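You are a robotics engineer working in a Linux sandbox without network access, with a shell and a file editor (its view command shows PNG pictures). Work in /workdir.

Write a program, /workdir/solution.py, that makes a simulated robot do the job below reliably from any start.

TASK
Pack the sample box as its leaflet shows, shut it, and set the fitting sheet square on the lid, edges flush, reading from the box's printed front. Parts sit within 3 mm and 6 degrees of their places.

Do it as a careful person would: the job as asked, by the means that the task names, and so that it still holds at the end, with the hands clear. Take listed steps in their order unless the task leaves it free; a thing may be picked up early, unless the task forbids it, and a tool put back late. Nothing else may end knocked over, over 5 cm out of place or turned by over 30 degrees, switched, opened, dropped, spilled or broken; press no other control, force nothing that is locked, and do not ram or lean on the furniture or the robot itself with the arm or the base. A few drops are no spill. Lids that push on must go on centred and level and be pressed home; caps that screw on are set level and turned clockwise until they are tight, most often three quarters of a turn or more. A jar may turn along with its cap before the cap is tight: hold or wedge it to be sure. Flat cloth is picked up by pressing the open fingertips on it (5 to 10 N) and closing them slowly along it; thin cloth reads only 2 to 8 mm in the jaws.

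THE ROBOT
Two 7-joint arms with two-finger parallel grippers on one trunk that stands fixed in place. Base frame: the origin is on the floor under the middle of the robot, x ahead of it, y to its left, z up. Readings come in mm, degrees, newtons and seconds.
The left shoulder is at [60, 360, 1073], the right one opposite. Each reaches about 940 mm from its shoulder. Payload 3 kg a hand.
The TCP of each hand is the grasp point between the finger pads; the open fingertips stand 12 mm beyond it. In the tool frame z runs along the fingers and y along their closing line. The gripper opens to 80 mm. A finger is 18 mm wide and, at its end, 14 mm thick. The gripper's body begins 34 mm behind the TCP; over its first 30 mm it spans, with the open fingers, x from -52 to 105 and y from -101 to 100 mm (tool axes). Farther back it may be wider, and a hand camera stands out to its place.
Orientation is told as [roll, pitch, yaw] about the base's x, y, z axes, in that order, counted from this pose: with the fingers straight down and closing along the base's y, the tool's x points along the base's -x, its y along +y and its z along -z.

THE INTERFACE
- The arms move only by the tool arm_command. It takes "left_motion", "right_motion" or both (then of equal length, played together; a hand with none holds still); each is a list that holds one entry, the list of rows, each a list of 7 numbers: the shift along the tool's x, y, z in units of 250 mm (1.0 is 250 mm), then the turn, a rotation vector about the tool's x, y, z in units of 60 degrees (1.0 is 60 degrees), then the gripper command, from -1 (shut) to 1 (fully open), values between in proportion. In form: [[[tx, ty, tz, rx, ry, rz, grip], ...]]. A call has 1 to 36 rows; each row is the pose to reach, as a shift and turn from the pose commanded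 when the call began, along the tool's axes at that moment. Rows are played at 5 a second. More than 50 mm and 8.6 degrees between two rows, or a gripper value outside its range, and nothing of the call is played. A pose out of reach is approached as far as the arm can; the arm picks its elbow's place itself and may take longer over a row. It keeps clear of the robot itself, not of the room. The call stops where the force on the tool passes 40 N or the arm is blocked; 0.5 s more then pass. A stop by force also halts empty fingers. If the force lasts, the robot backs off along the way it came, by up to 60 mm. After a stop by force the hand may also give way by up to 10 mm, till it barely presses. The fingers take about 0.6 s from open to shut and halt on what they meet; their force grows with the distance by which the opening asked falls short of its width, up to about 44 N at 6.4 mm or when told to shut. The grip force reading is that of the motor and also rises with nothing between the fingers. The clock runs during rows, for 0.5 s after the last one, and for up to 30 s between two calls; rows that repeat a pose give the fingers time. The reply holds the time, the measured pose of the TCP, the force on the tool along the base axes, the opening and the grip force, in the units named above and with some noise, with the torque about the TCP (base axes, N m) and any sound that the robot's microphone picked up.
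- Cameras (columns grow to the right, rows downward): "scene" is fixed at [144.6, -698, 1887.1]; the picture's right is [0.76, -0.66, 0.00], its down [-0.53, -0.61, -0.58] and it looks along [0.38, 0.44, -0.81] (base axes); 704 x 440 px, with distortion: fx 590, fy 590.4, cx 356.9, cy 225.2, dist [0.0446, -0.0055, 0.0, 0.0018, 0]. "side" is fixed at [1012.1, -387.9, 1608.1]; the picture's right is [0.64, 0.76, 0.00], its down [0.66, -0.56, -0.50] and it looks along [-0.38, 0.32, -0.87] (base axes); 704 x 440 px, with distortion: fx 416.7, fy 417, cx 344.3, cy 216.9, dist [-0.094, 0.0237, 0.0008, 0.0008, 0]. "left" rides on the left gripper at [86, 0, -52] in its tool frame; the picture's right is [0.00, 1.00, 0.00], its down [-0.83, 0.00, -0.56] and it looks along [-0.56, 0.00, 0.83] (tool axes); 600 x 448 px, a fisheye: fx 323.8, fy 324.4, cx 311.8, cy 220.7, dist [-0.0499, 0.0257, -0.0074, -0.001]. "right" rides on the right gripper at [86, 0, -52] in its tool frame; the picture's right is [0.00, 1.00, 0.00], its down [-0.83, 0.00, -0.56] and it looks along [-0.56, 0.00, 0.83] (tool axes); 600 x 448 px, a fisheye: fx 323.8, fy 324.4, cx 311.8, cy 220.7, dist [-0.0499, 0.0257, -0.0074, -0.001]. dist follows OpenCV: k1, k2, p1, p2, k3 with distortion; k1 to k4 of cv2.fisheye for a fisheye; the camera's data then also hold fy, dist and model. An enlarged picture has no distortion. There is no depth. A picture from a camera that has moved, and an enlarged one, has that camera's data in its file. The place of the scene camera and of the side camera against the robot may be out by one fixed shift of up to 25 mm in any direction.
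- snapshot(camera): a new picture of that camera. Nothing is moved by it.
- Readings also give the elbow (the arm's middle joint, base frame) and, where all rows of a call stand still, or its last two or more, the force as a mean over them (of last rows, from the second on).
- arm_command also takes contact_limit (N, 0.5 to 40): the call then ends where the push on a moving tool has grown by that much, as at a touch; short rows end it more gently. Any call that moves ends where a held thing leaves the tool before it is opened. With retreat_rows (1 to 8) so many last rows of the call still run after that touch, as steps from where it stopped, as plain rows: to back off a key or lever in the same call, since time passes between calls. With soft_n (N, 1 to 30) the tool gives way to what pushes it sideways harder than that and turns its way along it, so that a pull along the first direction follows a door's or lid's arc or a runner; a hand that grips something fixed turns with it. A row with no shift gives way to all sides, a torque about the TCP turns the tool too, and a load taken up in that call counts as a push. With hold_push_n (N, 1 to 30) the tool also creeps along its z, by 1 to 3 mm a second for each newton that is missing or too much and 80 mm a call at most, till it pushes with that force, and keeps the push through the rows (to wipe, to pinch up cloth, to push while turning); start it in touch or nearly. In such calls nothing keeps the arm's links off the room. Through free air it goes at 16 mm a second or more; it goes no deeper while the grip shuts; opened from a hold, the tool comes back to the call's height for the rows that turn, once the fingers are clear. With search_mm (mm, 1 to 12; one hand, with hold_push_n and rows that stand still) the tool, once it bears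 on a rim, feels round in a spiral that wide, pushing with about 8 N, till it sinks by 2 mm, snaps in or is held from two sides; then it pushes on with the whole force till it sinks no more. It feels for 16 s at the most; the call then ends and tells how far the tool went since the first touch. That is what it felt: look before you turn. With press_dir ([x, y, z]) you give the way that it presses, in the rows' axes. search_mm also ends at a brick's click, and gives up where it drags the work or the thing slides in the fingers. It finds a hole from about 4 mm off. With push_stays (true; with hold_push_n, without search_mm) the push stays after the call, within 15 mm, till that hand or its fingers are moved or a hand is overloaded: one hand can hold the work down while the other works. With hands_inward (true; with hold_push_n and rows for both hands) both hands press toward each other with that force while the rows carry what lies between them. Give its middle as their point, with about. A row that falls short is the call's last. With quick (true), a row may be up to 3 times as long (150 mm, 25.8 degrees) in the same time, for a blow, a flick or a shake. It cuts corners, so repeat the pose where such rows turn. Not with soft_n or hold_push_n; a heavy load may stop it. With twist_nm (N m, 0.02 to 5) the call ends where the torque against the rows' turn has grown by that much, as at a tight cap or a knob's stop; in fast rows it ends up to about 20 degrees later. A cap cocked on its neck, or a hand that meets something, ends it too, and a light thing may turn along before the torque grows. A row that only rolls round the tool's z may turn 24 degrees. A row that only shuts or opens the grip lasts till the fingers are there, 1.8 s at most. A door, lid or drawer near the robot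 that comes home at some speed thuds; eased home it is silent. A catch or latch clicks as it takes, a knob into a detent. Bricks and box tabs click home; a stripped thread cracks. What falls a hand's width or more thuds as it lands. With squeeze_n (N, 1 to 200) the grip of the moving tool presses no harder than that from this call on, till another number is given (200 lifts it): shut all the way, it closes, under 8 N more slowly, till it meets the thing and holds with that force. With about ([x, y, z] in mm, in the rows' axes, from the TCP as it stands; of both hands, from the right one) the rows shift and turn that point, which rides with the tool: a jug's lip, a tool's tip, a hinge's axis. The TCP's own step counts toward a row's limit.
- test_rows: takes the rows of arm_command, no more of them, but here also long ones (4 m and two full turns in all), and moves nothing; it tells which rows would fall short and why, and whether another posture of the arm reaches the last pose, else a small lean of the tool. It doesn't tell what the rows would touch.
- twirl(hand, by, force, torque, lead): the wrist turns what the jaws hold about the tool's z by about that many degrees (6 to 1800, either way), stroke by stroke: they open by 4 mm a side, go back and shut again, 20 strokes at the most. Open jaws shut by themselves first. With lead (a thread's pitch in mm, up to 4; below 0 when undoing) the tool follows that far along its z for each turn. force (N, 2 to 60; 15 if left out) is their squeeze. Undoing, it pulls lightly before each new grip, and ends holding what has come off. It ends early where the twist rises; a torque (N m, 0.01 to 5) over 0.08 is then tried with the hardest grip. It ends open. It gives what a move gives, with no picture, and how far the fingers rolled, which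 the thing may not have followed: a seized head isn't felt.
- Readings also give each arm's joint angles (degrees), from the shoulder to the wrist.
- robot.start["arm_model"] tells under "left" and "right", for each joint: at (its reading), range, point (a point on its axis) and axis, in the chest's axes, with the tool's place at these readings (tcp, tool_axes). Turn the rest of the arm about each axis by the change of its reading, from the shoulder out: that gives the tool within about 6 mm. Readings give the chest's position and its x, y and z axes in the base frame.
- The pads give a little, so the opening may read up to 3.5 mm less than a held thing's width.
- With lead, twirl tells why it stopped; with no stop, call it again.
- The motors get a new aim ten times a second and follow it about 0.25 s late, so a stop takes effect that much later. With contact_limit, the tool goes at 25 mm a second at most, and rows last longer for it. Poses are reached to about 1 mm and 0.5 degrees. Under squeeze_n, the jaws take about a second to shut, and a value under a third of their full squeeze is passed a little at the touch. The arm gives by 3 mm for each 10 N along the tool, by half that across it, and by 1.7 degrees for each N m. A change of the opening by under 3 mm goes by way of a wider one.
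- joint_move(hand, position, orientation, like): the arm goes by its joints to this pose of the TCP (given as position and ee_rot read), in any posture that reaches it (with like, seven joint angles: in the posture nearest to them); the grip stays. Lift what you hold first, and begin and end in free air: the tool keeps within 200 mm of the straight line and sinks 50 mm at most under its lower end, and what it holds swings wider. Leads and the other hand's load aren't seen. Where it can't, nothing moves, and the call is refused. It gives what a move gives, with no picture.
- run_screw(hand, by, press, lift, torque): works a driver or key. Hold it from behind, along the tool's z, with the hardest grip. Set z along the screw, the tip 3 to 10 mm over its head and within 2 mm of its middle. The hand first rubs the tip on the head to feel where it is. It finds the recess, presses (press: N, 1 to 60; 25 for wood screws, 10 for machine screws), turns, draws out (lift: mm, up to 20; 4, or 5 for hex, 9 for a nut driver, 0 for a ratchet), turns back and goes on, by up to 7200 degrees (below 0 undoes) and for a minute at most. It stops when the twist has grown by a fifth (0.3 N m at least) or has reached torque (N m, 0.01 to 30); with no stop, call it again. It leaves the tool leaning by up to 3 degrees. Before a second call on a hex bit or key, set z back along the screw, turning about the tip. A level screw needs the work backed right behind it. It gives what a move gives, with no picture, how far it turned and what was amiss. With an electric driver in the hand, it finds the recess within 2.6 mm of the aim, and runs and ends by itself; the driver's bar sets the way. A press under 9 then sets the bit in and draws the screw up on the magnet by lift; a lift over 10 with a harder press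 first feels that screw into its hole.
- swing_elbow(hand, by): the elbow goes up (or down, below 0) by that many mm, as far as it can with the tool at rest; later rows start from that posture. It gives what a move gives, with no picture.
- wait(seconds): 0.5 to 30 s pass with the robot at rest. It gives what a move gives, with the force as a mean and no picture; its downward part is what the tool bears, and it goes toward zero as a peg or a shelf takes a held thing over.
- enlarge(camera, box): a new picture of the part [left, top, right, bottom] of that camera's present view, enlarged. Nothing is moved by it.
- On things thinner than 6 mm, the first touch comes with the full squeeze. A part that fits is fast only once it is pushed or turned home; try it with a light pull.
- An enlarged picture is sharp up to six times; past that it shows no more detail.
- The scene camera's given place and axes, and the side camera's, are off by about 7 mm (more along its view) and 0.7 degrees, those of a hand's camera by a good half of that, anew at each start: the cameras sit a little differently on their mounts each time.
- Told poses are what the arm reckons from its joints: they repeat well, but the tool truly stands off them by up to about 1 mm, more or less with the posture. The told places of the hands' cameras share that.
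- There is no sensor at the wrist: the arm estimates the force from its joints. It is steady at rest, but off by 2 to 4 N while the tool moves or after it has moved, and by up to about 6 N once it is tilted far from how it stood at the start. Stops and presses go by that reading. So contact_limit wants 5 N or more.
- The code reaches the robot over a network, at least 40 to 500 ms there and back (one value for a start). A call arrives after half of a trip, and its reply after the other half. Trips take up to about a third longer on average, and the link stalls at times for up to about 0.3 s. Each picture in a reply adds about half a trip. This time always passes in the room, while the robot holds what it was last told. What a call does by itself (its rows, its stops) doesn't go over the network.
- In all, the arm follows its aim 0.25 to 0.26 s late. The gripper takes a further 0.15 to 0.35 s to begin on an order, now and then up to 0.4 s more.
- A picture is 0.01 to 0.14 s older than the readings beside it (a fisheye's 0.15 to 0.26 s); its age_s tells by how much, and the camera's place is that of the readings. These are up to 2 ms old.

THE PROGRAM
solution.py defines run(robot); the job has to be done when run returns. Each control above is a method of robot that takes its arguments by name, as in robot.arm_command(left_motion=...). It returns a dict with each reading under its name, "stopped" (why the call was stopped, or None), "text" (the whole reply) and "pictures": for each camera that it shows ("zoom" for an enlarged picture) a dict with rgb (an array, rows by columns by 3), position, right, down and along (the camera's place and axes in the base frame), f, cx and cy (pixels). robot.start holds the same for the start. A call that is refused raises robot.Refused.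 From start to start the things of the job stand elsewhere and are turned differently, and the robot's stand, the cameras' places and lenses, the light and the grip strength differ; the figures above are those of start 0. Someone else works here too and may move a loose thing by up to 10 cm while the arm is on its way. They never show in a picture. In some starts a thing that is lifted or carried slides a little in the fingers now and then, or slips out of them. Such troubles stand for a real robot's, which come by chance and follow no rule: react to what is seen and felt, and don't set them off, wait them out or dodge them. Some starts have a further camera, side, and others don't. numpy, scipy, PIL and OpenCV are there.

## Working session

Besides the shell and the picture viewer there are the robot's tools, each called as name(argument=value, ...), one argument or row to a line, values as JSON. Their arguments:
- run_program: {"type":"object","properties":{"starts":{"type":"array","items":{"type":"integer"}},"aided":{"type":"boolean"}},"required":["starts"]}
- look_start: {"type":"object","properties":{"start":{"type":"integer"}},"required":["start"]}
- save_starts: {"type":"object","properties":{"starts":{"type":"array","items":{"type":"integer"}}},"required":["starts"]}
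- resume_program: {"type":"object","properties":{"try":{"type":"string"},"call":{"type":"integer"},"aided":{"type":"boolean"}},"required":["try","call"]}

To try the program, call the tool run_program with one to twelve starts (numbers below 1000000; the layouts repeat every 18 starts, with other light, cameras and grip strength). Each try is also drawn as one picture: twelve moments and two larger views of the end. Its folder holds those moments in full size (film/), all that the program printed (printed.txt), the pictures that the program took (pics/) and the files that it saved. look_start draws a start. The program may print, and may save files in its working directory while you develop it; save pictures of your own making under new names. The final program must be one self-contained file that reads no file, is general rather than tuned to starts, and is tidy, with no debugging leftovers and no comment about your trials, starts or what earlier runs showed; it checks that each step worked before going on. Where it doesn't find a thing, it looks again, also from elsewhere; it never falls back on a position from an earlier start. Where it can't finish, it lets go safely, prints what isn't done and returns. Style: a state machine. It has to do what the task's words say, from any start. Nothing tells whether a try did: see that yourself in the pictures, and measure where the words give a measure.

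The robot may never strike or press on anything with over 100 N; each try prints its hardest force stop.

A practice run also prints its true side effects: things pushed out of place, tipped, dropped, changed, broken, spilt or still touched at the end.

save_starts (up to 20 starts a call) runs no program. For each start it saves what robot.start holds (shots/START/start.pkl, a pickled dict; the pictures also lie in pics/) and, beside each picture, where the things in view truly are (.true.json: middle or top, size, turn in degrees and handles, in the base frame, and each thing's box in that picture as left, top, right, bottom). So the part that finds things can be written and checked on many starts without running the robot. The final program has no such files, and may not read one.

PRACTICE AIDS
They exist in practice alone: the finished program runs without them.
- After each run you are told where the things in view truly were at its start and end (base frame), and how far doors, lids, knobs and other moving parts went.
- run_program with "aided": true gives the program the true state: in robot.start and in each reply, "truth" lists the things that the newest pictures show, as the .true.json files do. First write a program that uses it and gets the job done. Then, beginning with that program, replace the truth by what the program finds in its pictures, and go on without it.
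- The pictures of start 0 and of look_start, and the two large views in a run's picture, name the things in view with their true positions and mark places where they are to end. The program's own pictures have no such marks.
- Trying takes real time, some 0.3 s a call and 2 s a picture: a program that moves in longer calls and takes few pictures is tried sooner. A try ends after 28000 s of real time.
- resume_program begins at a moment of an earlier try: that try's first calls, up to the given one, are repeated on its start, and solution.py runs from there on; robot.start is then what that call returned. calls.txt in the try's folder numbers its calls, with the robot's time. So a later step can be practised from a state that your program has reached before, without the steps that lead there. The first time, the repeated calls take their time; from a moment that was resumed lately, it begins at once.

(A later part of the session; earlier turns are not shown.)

View /tmp/a.png

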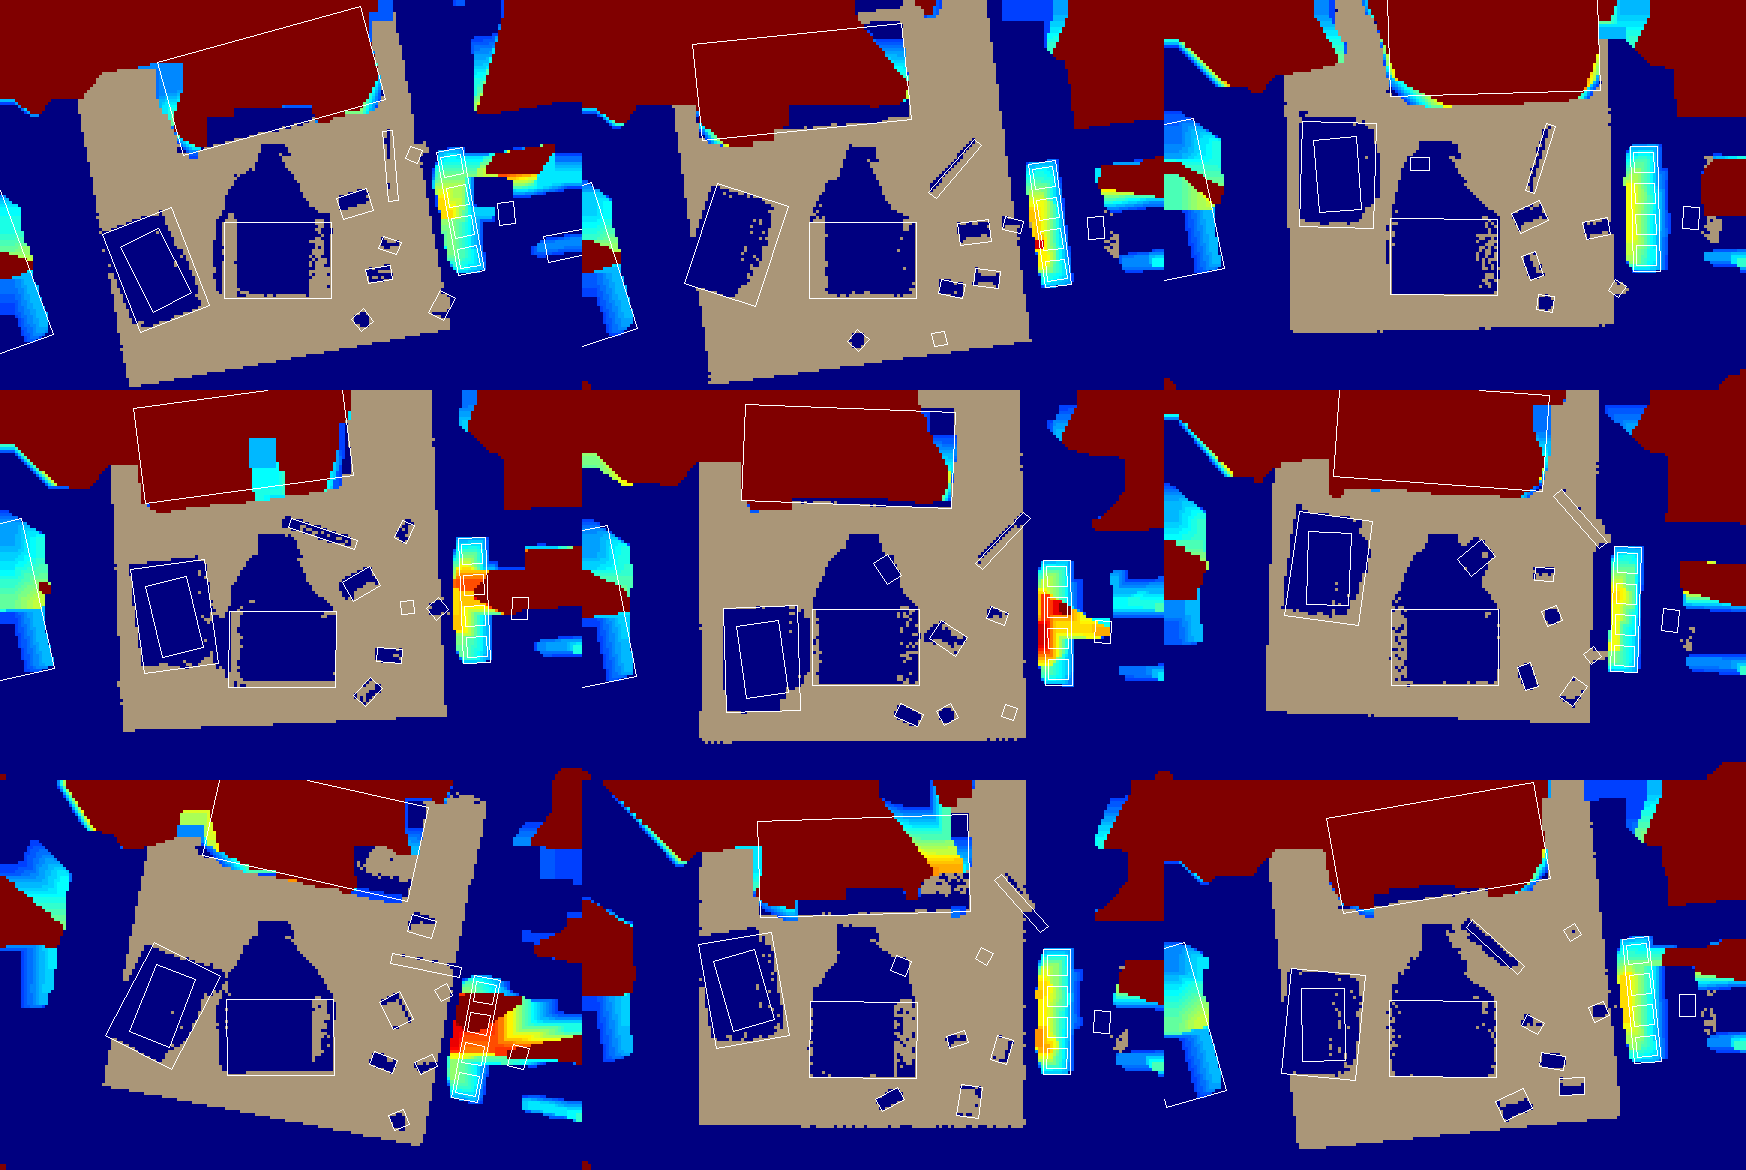

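```bash
cd /workdir && ls && wc -l src/* && cat src/10_base.py src/20_things.py
```

```text
__pycache__
build.py
exp
mk.sh
pics
runs
shots
solution.py
src
start0
tools
  270 src/10_base.py
  231 src/20_things.py
  227 src/30_vision.py
  241 src/40_scene.py
  177 src/50_plan.py
  481 src/60_job.py
 1627 total
"""Pack the sample box as its leaflet shows, shut it and square the fitting sheet on its lid.

Lengths are in mm and angles in degrees. Poses are 4 x 4 matrices. The box's frame lies on the
table under the middle of the box, with x toward the hinge and y to the left of someone who faces
the printed front.
"""
from collections import Counter
from dataclasses import dataclass
from functools import lru_cache
from itertools import product

import cv2
import numpy as np
from scipy import ndimage
from scipy.linalg import block_diag
from scipy.spatial.transform import Rotation

HANDS = ("right", "left")


class Trouble(Exception):
    """A step that cannot be finished."""


# ---------------------------------------------------------------- geometry

def shift(x=0.0, y=0.0, z=0.0):
    pose = np.eye(4)
    pose[:3, 3] = x, y, z
    return pose


def turn(x=0.0, y=0.0, z=0.0):
    """The rotation with this rotation vector."""
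    pose = np.eye(4)
    pose[:3, :3] = Rotation.from_rotvec([x, y, z], degrees=True).as_matrix()
    return pose


def inverse(pose):
    back = np.eye(4)
    back[:3, :3] = pose[:3, :3].T
    back[:3, 3] = -pose[:3, :3].T @ pose[:3, 3]
    return back


def place_of(pose):
    return pose[:3, 3]


def turn_of(pose):
    only = pose.copy()
    only[:3, 3] = 0
    return only


def rotvec(pose):
    return Rotation.from_matrix(pose[:3, :3]).as_rotvec(degrees=True)


def carry(pose, points):
    return np.asarray(points, float) @ pose[:3, :3].T + pose[:3, 3]


def nudge(step):
    """The small motion with these three shifts and three turns."""
    return shift(*step[:3]) @ turn(*step[3:6])


def gap(a, b):
    """The distance and the angle between two poses."""
    between = inverse(a) @ b
    return np.linalg.norm(place_of(between)), np.linalg.norm(rotvec(between))


def heading(pose):
    return np.degrees(np.arctan2(pose[1, 0], pose[0, 0]))


def tilt(pose):
    return np.degrees(np.arccos(np.clip(pose[2, 2], -1, 1)))


def levelled(pose):
    return shift(*place_of(pose)) @ turn(z=heading(pose))


def wrap(angle, period=360.0):
    return (angle + period / 2) % period - period / 2


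def unit(vectors):
    return vectors / np.maximum(np.linalg.norm(vectors, axis=-1, keepdims=True), 1e-9)


def sin(angle):
    return np.sin(np.radians(angle))


def cos(angle):
    return np.cos(np.radians(angle))


def cuboid(pose, x, y, z):
    """A cuboid, as its middle's pose and its half sizes, from its spans in the given frame."""
    spans = np.array([x, y, z], float)
    return pose @ shift(*spans.mean(1)), np.abs(spans[:, 1] - spans[:, 0]) / 2


def screened(eye, points, cuboids):
    """Which points have one of the cuboids between them and the eye."""
    rays = points.reshape(-1, 3) - eye
    ways, hidden = unit(rays), np.zeros(len(rays), bool)
    for pose, half in cuboids:
        toward = place_of(pose) - eye
        tangent = toward @ toward - half @ half
        near = ways @ toward > (np.sqrt(tangent) if tangent > 0 else -np.inf)
        start, way = -toward @ pose[:3, :3], rays[near] @ pose[:3, :3] + 1e-9
        low, high = (-half - start) / way, (half - start) / way
        enter, leave = np.minimum(low, high).max(1), np.maximum(low, high).min(1)
        hidden[near] |= (enter < leave) & (enter < 1) & (leave > 0)
    return hidden.reshape(points.shape[:-1])


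# ---------------------------------------------------------------- the arms

FINGERS_DOWN = np.diag([-1.0, 1.0, -1.0, 1.0])
TIP = 12.0
FULL_OPENING = 80.0
WRIST_BACK, WRIST_ASIDE = 207.0, 88.0
LONGEST_REACH = 706.0
ROWS_A_CALL = 36


def tool_pose(place, yaw=0.0, pitch=0.0, roll=0.0):
    """The tool pointing down, pitched about its closing line, rolled, and yawed."""
    return shift(*place) @ turn(z=yaw) @ turn(x=roll) @ turn(y=pitch) @ FINGERS_DOWN


def yaw_and_lean(pose):
    """Splits the tool's turn into a yaw and the lean that is left in the yawed frame."""
    whole = turn_of(pose) @ FINGERS_DOWN
    _, _, z, w = Rotation.from_matrix(whole[:3, :3]).as_quat()
    yaw = np.degrees(2 * np.arctan2(z, w))
    return yaw, rotvec(turn(z=-yaw) @ whole)


class Arm:
    """One arm: its readings, its reach and its moves."""

    def __init__(self, robot, name):
        self.robot, self.name = robot, name
        self.side = 1 if name == "left" else -1
        self.read(robot.start)
        self.jaws = self.opening
        self.shoulder = np.add(robot.start["chest position"], robot.start["arm_model"][name]["point"][0])
        self.mount = inverse(self.pose) @ camera_pose(robot.start["pictures"][name])

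    def read(self, reply):
        pose = shift(*reply[self.name + "_position"])
        pose[:3, :3] = Rotation.from_euler("xyz", reply[self.name + "_ee_rot"], degrees=True).as_matrix()
        self.pose = pose @ FINGERS_DOWN
        self.opening = reply[self.name + "_gripper_width"]
        self.stopped = reply.get("stopped")

    def picture(self):
        picture = self.robot.snapshot(camera=self.name)["pictures"][self.name]
        self.pose = camera_pose(picture) @ inverse(self.mount)
        return View(picture, self.name, self.pose, self.opening)

    def wrist(self, pose):
        """Where the wrist's middle lies when it faces the shoulder."""
        axis = pose[:3, 2]
        hub = place_of(pose) - WRIST_BACK * axis
        inward = self.shoulder - hub
        return hub + WRIST_ASIDE * unit(inward - axis * (inward @ axis))

    def stretch(self, pose):
        return np.linalg.norm(self.wrist(pose) - self.shoulder)

    def middle_yaw(self, pose):
        """The tool's yaw at this place with the last joint in the middle of its range."""
        out = self.wrist(pose) - self.shoulder
        return np.degrees(np.arctan2(out[1], out[0])) - 45 * self.side

    def wind(self, pose):
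        """About how far the last joint stands from the middle of its range."""
        return wrap(yaw_and_lean(pose)[0] - self.middle_yaw(pose))

    def reaches(self, pose):
        return self.stretch(pose) < LONGEST_REACH and abs(self.wind(pose)) < 145

    def viewpoint(self, eye, yaw, slant):
        """The tool's pose with its camera at this place, or as near as the arm gets, looking down at this slant."""
        pose = tool_pose((0, 0, 0), yaw, tilt(self.mount) - slant)
        pose = shift(*(eye - carry(pose, place_of(self.mount)))) @ pose
        while self.stretch(pose) > LONGEST_REACH - 15:
            pose = shift(*5 * unit(self.shoulder - self.wrist(pose)) * [1, 1, 0]) @ pose
        return pose

    def line(self, start, end, step=45.0, swing=8.0):
        """Poses along a straight way; the yaw goes round the side that the last joint allows."""
        yaws = [self.middle_yaw(pose) + self.wind(pose) for pose in (start, end)]
        if abs(wrap(yaws[1] - yaws[0])) < 25:
            yaws[1] = yaws[0] + wrap(yaws[1] - yaws[0])
        leans = [yaw_and_lean(pose)[1] for pose in (start, end)]
        angle = np.hypot(yaws[1] - yaws[0], 1.3 * np.linalg.norm(leans[1] - leans[0]))
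        count = int(max(gap(start, end)[0] / step, angle / swing)) + 1

        def mix(pair, share):
            return pair[0] + (pair[1] - pair[0]) * share
        return [shift(*mix((place_of(start), place_of(end)), share)) @ turn(z=mix(yaws, share))
                @ turn(*mix(leans, share)) @ FINGERS_DOWN for share in np.arange(1, count + 1) / count]

    def way(self, stops, step=45.0, swing=8.0, dwell=0):
        """Poses through all the stops, resting at each corner for so many rows."""
        poses, last = [], self.pose
        for stop in stops:
            poses += poses[-1:] * dwell + self.line(last, stop, step, swing)
            last = stop
        return poses

    def rows(self, poses, jaws):
        back = inverse(self.pose)
        return [[*(place_of(back @ pose) / 250).tolist(), *(rotvec(back @ pose) / 60).tolist(),
                 float(np.clip(width / 40 - 1, -1, 1))] for pose, width in zip(poses, jaws)]

    def command(self, rows, **options):
        self.read(self.robot.arm_command(**{self.name + "_motion": [rows]}, **options))
        return not self.stopped

    def play(self, poses, jaws=None, **options):
        """Runs through the poses; tells whether the tool got to the last one."""
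        jaws = list(np.broadcast_to(self.jaws if jaws is None else jaws, len(poses)))
        poses, jaws = poses + poses[-1:], jaws + jaws[-1:]
        for batch in np.array_split(np.arange(len(poses)), -(-len(poses) // ROWS_A_CALL)):
            distance, angle = gap(self.pose, poses[batch[0]])
            if distance > 49.5 or angle > 8.5:
                return False
            self.jaws = jaws[batch[-1]]
            if not self.command(self.rows([poses[i] for i in batch], [jaws[i] for i in batch]), **options):
                return False
        distance, angle = gap(self.pose, poses[-1])
        return distance < 6 and angle < 3

    def move(self, *stops, jaws=None, step=45.0, swing=7.5, **options):
        return self.play(self.way(stops, step, swing, dwell=1), jaws, **options)

    def settle(self, pose, within=0.3, angle=0.15):
        """Takes up what a move has left over."""
        for _ in range(3):
            distance, off = gap(self.pose, pose)
            if distance < within and off < angle or not self.move(pose):
                return

    def grip(self, width, **options):
        self.jaws = width
        return self.command([[0.0] * 6 + [float(np.clip(width / 40 - 1, -1, 1))]] * 2, **options)

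    def can_follow(self, stops):
        """Asks the robot whether the arm can go through these poses from where it is."""
        poses = self.way(stops, 400.0, 40.0)[:ROWS_A_CALL]
        try:
            reply = self.robot.test_rows(**{self.name + "_motion": [self.rows(poses, [self.jaws] * len(poses))]})
        except self.robot.Refused:
            return False
        return "fall short" not in reply["text"]

    def rest(self, seconds=0.5):
        self.read(self.robot.wait(seconds=seconds))
# ---------------------------------------------------------------- the things

TABLE = 730.0
BOX_DEPTH, BOX_WIDTH, BOX_HEIGHT, WALL = 152.0, 214.0, 58.0, 3.0
FOAM_TOP, POCKET_FLOOR, POCKET_PLAY = 34.0, 25.0, 1.0
LID_THICKNESS, LID_LIP = 2.5, 20.0
LID_TOP = BOX_HEIGHT + LID_THICKNESS
LID_OPEN, LID_RAISED, LID_AJAR = 150.0, 73.0, 22.0
SHEET_LENGTH, SHEET_WIDTH, SHEET_THICKNESS = 210.0, 148.0, 1.0
REST_SIZE = 145.0, 85.0, 35.0

ANY, DARKER, LIGHTER = np.zeros(3), -unit(np.ones(3)), unit(np.ones(3))
LESS_OLIVE = unit(np.array([-0.7, -1.0, 0.2]))


def edge(points, along, across, tint=ANY):
    """Edge samples: a point, the edge's way, the way across it and how the colour changes that way."""
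    return np.stack(np.broadcast_arrays(points, along, across, tint), 1).astype(float)


def stroke(start, end, across, tint=ANY, spacing=3.0):
    start, end = np.array(start, float), np.array(end, float)
    length = np.linalg.norm(end - start)
    count = int(np.clip(length / spacing, 3, 24))
    inset = min(2.5, length / 5) / length
    return edge(start + np.outer(np.linspace(inset, 1 - inset, count), end - start), unit(end - start), across, tint)


def rectangle(x, y, z, half_x, half_y, tint=ANY, spacing=3.0):
    corners = np.array([[1, -1, 0], [1, 1, 0], [-1, 1, 0], [-1, -1, 0]])
    points = corners * [half_x, half_y, 0] + [x, y, z]
    return np.concatenate([stroke(points[i - 1], points[i], (corners[i - 1] + corners[i]) / 2, tint, spacing)
                           for i in range(4)])


def circle(x, y, z, radius, count, tint=ANY):
    angles = np.arange(count) * 360.0 / count
    out = np.stack([cos(angles), sin(angles), 0 * angles], 1)
    return edge(out * radius + [x, y, z], np.cross([0, 0, 1], out), out, tint)


def facing(edges, eye):
    """How far the upright face under each sample is turned to the eye, as a cosine."""
    return (unit(eye - edges[:, 0]) * edges[:, 2]).sum(1)


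def cuboid_edges(half, eye):
    """The outline and the creases of a cuboid; a crease beside a face seen edge-on is left out."""
    found = []
    for along in range(3):
        for signs in ((1, 1), (1, -1), (-1, 1), (-1, -1)):
            normals = np.delete(np.eye(3), along, 0) * np.array(signs)[:, None]
            middle, reach = normals.sum(0) * half, np.eye(3)[along] * half
            low, high = sorted(normals @ unit(eye - middle))
            if low < 0 < high or low > 0.1:
                found.append(stroke(middle - reach, middle + reach, normals.sum(0)))
    return found


def pot_edges(half, eye):
    """A pot's lid and, below it, the body, which is a little narrower and bevelled at its foot."""
    lid, foot = circle(0, 0, half[2], half[0], 40), circle(0, 0, 3.0 - half[2], half[0] - 0.55, 24)
    return [lid, foot[facing(foot, eye) > 0.15]]


def rail_edges(half, eye):
    """The rail's flat top, the chamfers that lead up to it, and its foot."""
    x, y, z = half
    found = [rectangle(0, 0, z, x - 5.1, y)]
    for side in (1, -1):
        if side * eye[0] > 0:
            found.append(stroke((side * x, 2 - y, z - 2.5), (side * x, y - 2, z - 2.5), (side, 0, 0), spacing=2.0))
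        if side * unit(eye)[1] > 0.25:
            found.append(stroke((5 - x, side * y, -z), (x - 5, side * y, -z), (0, side, 0), spacing=8.0))
    return found


def patch(x, y, half_x, half_y):
    return (np.abs(x) <= half_x) & (np.abs(y) <= half_y)


@dataclass(frozen=True)
class Part:
    """A part to pack. Its frame lies in its middle, with x along it and z up.

    depth is how far the fingertips reach down its sides on the way into the box, squeeze how hard they hold.
    """
    name: str
    shape: str
    colour: str
    size: tuple
    pocket: tuple
    depth: float
    squeeze: float
    cap: float = 0.0
    holes: tuple = ()
    bore: float = 0.0

    @property
    def half(self):
        return np.array(self.size) / 2

    @property
    def round(self):
        return self.shape == "pot"

    def seat(self, above=0.0):
        """Its place in the box's frame."""
        return shift(*self.pocket, POCKET_FLOOR + self.half[2] + above) @ turn(z=90)

    def outline(self, eye):
        x, y, z = self.half
        found = {"pot": pot_edges, "rail": rail_edges}.get(self.shape, cuboid_edges)(self.half, eye)
        if eye[2] > z:
            found += [circle(*hole, z, self.bore / 2, 8, LIGHTER) for hole in self.holes]
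            found += [stroke((end, -y, z), (end, y, z), (end, 0, 0)) for end in (self.cap - x, x - self.cap) if self.cap]
        return np.concatenate(found)

    def pattern(self, x, y):
        """For each of its colours, where that shows from above and where it must not."""
        half_x, half_y, _ = self.half
        beyond = np.hypot(x, y) - half_x if self.round else np.maximum(np.abs(x) - half_x, np.abs(y) - half_y)
        body, around = beyond < -0.5, (beyond > 2) & (beyond < 9)
        if not self.cap:
            return {self.colour: (body, around)}
        middle = body & (np.abs(x) < half_x - self.cap)
        return {self.colour: (body & ~middle, middle | around), "steel": (middle, around)}

    def painted(self):
        """Points on its top that have its own colour."""
        x, y, z = self.half
        top = plane(np.eye(4), (-x, x), (-y, y), z, 1.5)
        return top[self.pattern(top[..., 0], top[..., 1])[self.colour][0]]


def show_block(name, colour, size, pocket, depth):
    length, width, _ = size
    holes = tuple((0.22 * length * x, 0.33 * width * y) for x in (1, -1) for y in (1, -1))
    return Part(name, "block", colour, size, pocket, depth, 200, 0.14 * length, holes, 0.1 * width)


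PARTS = (
    Part("rail", "rail", "steel", (140, 20, 20), (46, 0), 9, 200, holes=((-44.8, 0), (0, 0), (44.8, 0)), bore=5.6),
    show_block("small block", "green", (38, 26, 20), (0, -72), 11),
    show_block("medium block", "blue", (50, 34, 23), (0, -13), 11),
    show_block("large block", "red", (62, 44, 26), (0, 58), 9),
    Part("white pot", "pot", "white", (26, 26, 26), (-47, -62), 13, 25),
    Part("orange pack", "pack", "orange", (50, 28, 24), (-49, 0), 12, 25),
    Part("yellow pot", "pot", "yellow", (32, 32, 28), (-47, 62), 13, 25),
)


def lid_frame(angle):
    """The lid's frame in the box's: x runs from the hinge to the free edge, z out of the inner face."""
    return shift(BOX_DEPTH / 2, 0, BOX_HEIGHT) @ turn(y=angle - 180)


def lid_cuboids(box, angle):
    lid, across = box @ lid_frame(angle), (-BOX_WIDTH / 2, BOX_WIDTH / 2)
    return [cuboid(lid, (0, BOX_DEPTH), across, (-LID_THICKNESS, 0)),
            cuboid(lid, (BOX_DEPTH - 7, BOX_DEPTH - 3), np.multiply(across, 0.95), (0, LID_LIP))]


def lid_outline(eye):
    """The lid's free edges, in its own frame."""
    x, y = BOX_DEPTH, BOX_WIDTH / 2
    near = 0.0 if eye[2] > 0 else -LID_THICKNESS
    far = -LID_THICKNESS - near
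    found = []
    for start, end, out in (((0, y), (x, y), (0, 1)), ((0, -y), (x, -y), (0, -1)), ((x, -y), (x, y), (1, 0))):
        z = far if (eye[:2] - start) @ out > 0 else near
        found.append(stroke((*start, z), (*end, z), (*out, 0), LIGHTER))
    return np.concatenate(found)


def shut_box_outline(eye):
    """The edges where the shut lid ends against the white walls or the bench."""
    top, seam = (rectangle(0, 0, z, BOX_DEPTH / 2, BOX_WIDTH / 2, LIGHTER) for z in (LID_TOP, BOX_HEIGHT))
    return np.concatenate([top[facing(top, eye) <= 0], seam[facing(seam, eye) > 0]])


def sheet_outline(_):
    return rectangle(0, 0, 0, SHEET_LENGTH / 2, SHEET_WIDTH / 2, DARKER)


def plain_pattern(colour, half_x, half_y):
    def pattern(x, y):
        return {colour: (patch(x, y, half_x, half_y), patch(x, y, half_x + 14, half_y + 14) & ~patch(x, y, half_x + 3, half_y + 3))}
    return pattern


def box_cuboids(box, shrink=0.0):
    """The four walls and the foam."""
    x, y, up = BOX_DEPTH / 2 - shrink, BOX_WIDTH / 2 - shrink, (0, BOX_HEIGHT - shrink)
    wall = WALL - 2 * shrink
    return [cuboid(box, (-x, x), (-y, y), (0, FOAM_TOP - shrink))] + [
        solid for side in (1, -1) for solid in (cuboid(box, (side * x, side * (x - wall)), (-y, y), up),
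                                                cuboid(box, (-x, x), (side * y, side * (y - wall)), up))]


def box_outline(eye, empty):
    """The clear edges of the open box, given the parts whose pockets are empty."""
    x, y, found = BOX_DEPTH / 2, BOX_WIDTH / 2, []
    for part in empty:
        along, across, _ = part.half + POCKET_PLAY
        top, floor = (circle(*part.pocket, z, across, 24, LESS_OLIVE) if part.round else
                      rectangle(*part.pocket, z, across, along, LESS_OLIVE, 4.5) for z in (FOAM_TOP, POCKET_FLOOR))
        found += [top[facing(top, eye) > 0.02], floor[facing(floor, eye) < -0.02]]
    foam = rectangle(0, 0, FOAM_TOP, x - WALL, y - WALL, LIGHTER)
    inner = rectangle(0, 0, BOX_HEIGHT, x - WALL, y - WALL, LIGHTER)
    outer = rectangle(0, 0, BOX_HEIGHT, x, y, DARKER)
    return np.concatenate(found + [foam[facing(foam, eye) < -0.05], inner[facing(inner, eye) > 0.03],
                                   outer[facing(outer, eye) < -0.03]])


def box_pattern(x, y):
    pockets = np.any([patch(x - part.pocket[0], y - part.pocket[1], *part.half[1::-1]) for part in PARTS], 0)
    inside, whole = (patch(x, y, BOX_DEPTH / 2 + more, BOX_WIDTH / 2 + more) for more in (-WALL, 15))
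    return {"black": (inside & ~pockets, pockets | whole & ~inside)}


def finger_cuboids(tool, opening):
    steps = ((9, 0, 14, -8, TIP), (10, 5, 20, -15, -5), (11, 10, 27, -38, -15))
    return [cuboid(tool, (-x, x), (side * (opening / 2 + inner), side * (opening / 2 + outer)), (back, front))
            for x, inner, outer, back, front in steps for side in (1, -1)]


def palm_cuboids(tool):
    """The gripper's body and the block on its back."""
    return [cuboid(tool, (-20, 20), (-94, 94), (-42, -34)), cuboid(tool, (-22, 22), (-101, 101), (-110, -41)),
            cuboid(tool, (-52, -22), (-18, 18), (-74, -37))]
```

```bash
cd /workdir && cat src/30_vision.py
```

```text
# ---------------------------------------------------------------- pictures

BENCH_COLOUR = np.array([170.0, 152.0, 128.0])
COLOURS = {  # hue, saturation and brightness in a picture that is balanced on the bench's colour
    "red": ((-12, 13), (0.33, 1), (70, 999)),
    "orange": ((15, 37), (0.38, 1), (190, 999)),
    "yellow": ((40, 61), (0.45, 1), (140, 999)),
    "green": ((85, 136), (0.2, 1), (70, 999)),
    "teal": ((138, 178), (0.13, 1), (40, 170)),
    "blue": ((212, 236), (0.3, 1), (70, 999)),
    "white": ((-30, 330), (0, 0.15), (200, 999)),
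    "steel": ((-30, 330), (0, 0.14), (90, 999)),
    "black": ((-30, 330), (0, 0.45), (0, 85)),
    "bench": ((24, 46), (0.16, 0.35), (95, 235)),
    "dull": ((-30, 330), (0, 0.35), (75, 200)),
}


def camera_pose(picture):
    pose = shift(*picture["position"])
    axes = np.array([picture["right"], picture["down"], picture["along"]], float).T
    pose[:3, :3] = Rotation.from_matrix(axes).as_matrix()
    return pose


class View:
    """One picture from a hand's camera, with the camera's place and the hand that was in the way."""

    def __init__(self, picture, hand, tool, opening):
        self.hand, self.tool, self.opening = hand, tool, opening
        self.told = self.pose = camera_pose(picture)
        self.mount = inverse(tool) @ self.told
        self.focus = np.array([picture["f"], picture.get("fy", picture["f"])])
        self.centre = np.array([picture["cx"], picture["cy"]])
        self.bend = picture["dist"] if picture.get("model") == "fisheye" else None
        self.rgb = cv2.GaussianBlur(np.asarray(picture["rgb"], np.float32), (0, 0), 0.6)
        self.hsv = None
        self.blinds = [(pose, half + 2.0) for pose, half in finger_cuboids(tool, opening) + palm_cuboids(tool)]

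    @property
    def eye(self):
        return place_of(self.pose)

    @property
    def true_tool(self):
        """Where the tool stands against the things in this picture."""
        return self.pose @ inverse(self.mount)

    def lens(self, points):
        """The pixels of points given in the camera's frame."""
        aside = np.maximum(np.hypot(points[..., 0], points[..., 1]), 1e-9)
        angle = np.arctan2(aside, points[..., 2])
        if self.bend is None:
            radius = np.tan(np.minimum(angle, 1.4))
        else:
            angle = np.minimum(angle, 1.3)
            radius = angle * np.polyval([*self.bend[::-1], 1.0], angle ** 2)
        return points[..., :2] * (radius / aside)[..., None] * self.focus + self.centre

    def pixels(self, points):
        return self.lens(carry(inverse(self.pose), points))

    def framed(self, pixels, border=3):
        inside = ((pixels >= border) & (pixels < np.array(self.rgb.shape[1::-1]) - 1 - border)).all(-1)
        return inside & (np.linalg.norm((pixels - self.centre) / self.focus, axis=-1) < 0.97)

    def sees(self, points, cuboids=()):
        return self.framed(self.pixels(points)) & ~screened(self.eye, points, self.blinds + list(cuboids))

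    def sample(self, pixels, image=None):
        """Reads the picture, or a map of it, at a two-dimensional array of pixels."""
        return cv2.remap(self.rgb if image is None else image, pixels.astype(np.float32), None,
                         cv2.INTER_LINEAR, borderMode=cv2.BORDER_REPLICATE)

    def balance(self, bench):
        """Takes the light and the camera's cast out, given how the bench looks."""
        self.hsv = cv2.cvtColor((self.rgb * BENCH_COLOUR / bench).astype(np.float32), cv2.COLOR_RGB2HSV)
        self.hsv[..., 0] = (self.hsv[..., 0] + 30) % 360 - 30

    def shows(self, colour):
        low, high = np.array(COLOURS[colour]).T
        return ((self.hsv >= low) & (self.hsv <= high)).all(-1).astype(np.float32)

    def read_at(self, points, image, cuboids):
        """A map's values at those of the points that are in sight; nothing, if few are."""
        seen = points[self.sees(points, cuboids)]
        return self.sample(self.pixels(seen)[None], image)[0] if len(seen) > 0.25 * len(points) else np.zeros(1)

    def share(self, colour, points, cuboids=()):
        return self.read_at(points, self.shows(colour), cuboids).mean()

    def ink(self, points, cuboids=()):
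        """How much darker than the paper the print makes this stretch of it."""
        values = self.read_at(points, self.rgb[..., 0], cuboids) + 1.0
        return 1 - values.mean() / np.percentile(values, 80)

    def bare(self):
        """The wide, even, dull stretches of the picture: bench tops and floor."""
        smooth = cv2.GaussianBlur(self.rgb, (0, 0), 1.0)
        spread_near = cv2.morphologyEx(smooth, cv2.MORPH_GRADIENT, np.ones((3, 3))).max(-1)
        even = (self.shows("dull") + self.shows("bench") > 0) & (spread_near < 0.12 * smooth.max(-1))
        even = cv2.morphologyEx(even.astype(np.uint8), cv2.MORPH_OPEN, np.ones((5, 5)))
        _, labels, stats, _ = cv2.connectedComponentsWithStats(even, connectivity=4)
        return cv2.dilate(even * (stats[labels, cv2.CC_STAT_AREA] > 2500), np.ones((3, 3)))


def plane(frame, x_span, y_span, z, cell):
    x, y = np.meshgrid(np.arange(*x_span, cell), np.arange(*y_span, cell), indexing="ij")
    return carry(frame, np.stack([x, y, np.full_like(x, z)], -1))


def search(views, pattern, radius, frame, spans, z, yaws, cuboids=(), cell=2.5, count=4):
    """The best places and yaws of a colour pattern in a level plane, as (score, pose), best first."""
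    points = plane(frame, *spans, z, cell)
    steps = np.arange(-(radius // cell), radius // cell + 1) * cell
    x, y = np.meshgrid(steps, steps, indexing="ij")
    seen = [view.sees(points, cuboids) for view in views]
    pixels = [view.pixels(points) for view in views]
    maps = {colour: (sum(view.sample(at, view.shows(colour)) * clear for view, at, clear in zip(views, pixels, seen))
                     / np.maximum(sum(seen), 1)).astype(np.float32) for colour in pattern(x, y)}
    scores = []
    for yaw in yaws:
        turned = pattern(x * cos(yaw) + y * sin(yaw), y * cos(yaw) - x * sin(yaw))
        scores.append(np.mean([cv2.filter2D(maps[colour], -1, (wanted / wanted.sum() - banned / banned.sum()),
                                            borderType=cv2.BORDER_CONSTANT)
                               for colour, (wanted, banned) in turned.items()], 0))
    best, best_yaw = np.max(scores, 0), np.asarray(yaws)[np.argmax(scores, 0)]
    found = []
    for _ in range(count):
        at = np.unravel_index(best.argmax(), best.shape)
        found.append((best[at], shift(*points[at]) @ turn_of(frame) @ turn(z=best_yaw[at])))
        best[np.linalg.norm(points - points[at], axis=-1) < 15] = -1
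    return found


# ---------------------------------------------------------------- fitting outlines

@dataclass
class Fit:
    step: np.ndarray
    cover: np.ndarray
    samples: int = 0
    matched: int = 0
    score: float = 0.0

    @property
    def share(self):
        return self.matched / max(self.samples, 1)


def crossings(view, pixels, normals, tints, radius):
    """Where edges cross the normal through each pixel, and how clear they are, from 0 to 1."""
    steps = np.arange(-radius - 1, radius + 1.1, 0.5)
    line = pixels[:, None] + steps[:, None] * normals[:, None]
    aside = (normals[:, ::-1] * [1, -1])[:, None]
    profile = sum(view.sample(line + way * aside) for way in (-1.0, 0.0, 1.0)) / 3
    change = profile[:, 2:] - profile[:, :-2]
    rise = np.where(tints.any(1)[:, None], (change * tints[:, None]).sum(-1), np.linalg.norm(change, axis=-1))
    before, here, after = rise[:, :-2], rise[:, 1:-1], rise[:, 2:]
    peaks = np.where((here > before) & (here >= after), np.maximum(here - 3.0, 0), 0)
    places = steps[2:-2] + 0.25 * (before - after) / np.minimum(before - 2 * here + after, -1e-6)
    best = np.argsort(-peaks, axis=1)[:, :6]
    peaks, places = np.take_along_axis(peaks, best, 1), np.take_along_axis(places, best, 1)
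    return np.where(peaks > 0, places, 0), peaks / (peaks + 5.0)


def observe(view, outline, relative, step, cover, cuboids):
    """How the outline's samples move with the step, and the edges that lie within their doubt."""
    seen = relative(view, step)
    edges = outline(place_of(inverse(seen)))
    edges = edges[view.sees(carry(view.pose @ seen, edges[:, 0]), cuboids)]
    if not len(edges):
        return np.zeros((0, len(step))), np.zeros((0, 6)), np.zeros((0, 6))
    pixels, along, across = (view.lens(carry(seen, edges[:, 0] + 0.1 * way)) for way in (0, edges[:, 1], edges[:, 2]))
    normals = unit((along - pixels)[:, ::-1] * [1, -1])
    normals *= np.where(((across - pixels) * normals).sum(1) < 0, -1, 1)[:, None]
    slopes = np.stack([((view.lens(carry(relative(view, step + 0.01 * axis), edges[:, 0])) - pixels) * normals).sum(1)
                       for axis in np.eye(len(step))], 1) / 0.01
    doubt = np.sqrt(((slopes @ cover) * slopes).sum(1))
    radius = np.ceil(np.clip(3 * np.percentile(doubt, 80), 3, 60))
    return (slopes, *crossings(view, pixels, normals, edges[:, 3], radius))


def agreement(moves, places, clear, blur):
    return (clear * np.exp(-0.5 * ((moves[..., None] - places) / blur) ** 2)).max(-1)


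def pull_in(change, slopes, places, clear, back, precision, blur):
    """Draws the outline onto the edges near it while the reach of each edge shrinks."""
    for width in np.geomspace(blur, 0.6, 8):
        pull = clear * np.exp(-0.5 * (((slopes @ change)[:, None] - places) / width) ** 2)
        pull /= (pull.sum(1, keepdims=True) + 0.25) * max(width, 1.2) ** 2
        firmness = precision + slopes.T @ (slopes * pull.sum(1)[:, None])
        change = np.linalg.solve(firmness, slopes.T @ (pull * places).sum(1) + precision @ back)
    return change, firmness


def align(views, outline, relative, cover, cuboids=()):
    """Finds the step, within the doubt of this covariance, that lays an outline on the pictures' edges.

    relative(view, step) is the thing's pose in the camera's frame, outline(eye) its edges.
    """
    precision = np.linalg.inv(cover)
    fit = Fit(np.zeros(len(cover)), cover)
    for narrowing in (1.0, 0.2, 0.0):
        doubt = cover * narrowing ** 2
        slopes, places, clear = (np.concatenate(column) for column in zip(
            *(observe(view, outline, relative, fit.step, doubt, cuboids) for view in views)))
        if len(slopes) < 12:
            return Fit(np.zeros(len(cover)), cover)
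        draws = np.random.default_rng(0).standard_normal((1 + int(2500 * narrowing), len(cover)))
        draws = 1.2 * narrowing * draws @ np.linalg.cholesky(cover).T
        draws[0] = 0
        few = slice(None, None, len(slopes) // 150 + 1)
        moves = draws @ slopes[few].T
        blur = max(1.0, moves.std() / 4)
        votes = agreement(moves, places[few], clear[few], blur).sum(1)
        trials = [pull_in(draws[i], slopes, places, clear, -fit.step, precision, blur) for i in np.argsort(-votes)[:6]]
        change, firmness = max(trials, key=lambda trial: agreement(slopes @ trial[0], places, clear, 0.8).sum()
                               - 0.5 * (fit.step + trial[0]) @ precision @ (fit.step + trial[0]))
        hits = agreement(slopes @ change, places, clear, 0.8)
        fit = Fit(fit.step + change, np.linalg.inv(firmness), len(hits), (hits > 0.25).sum(), hits.sum())
    return fit


def spread(*doubts):
    return np.diag(np.square(np.concatenate([np.ravel(doubt) for doubt in doubts])))
```

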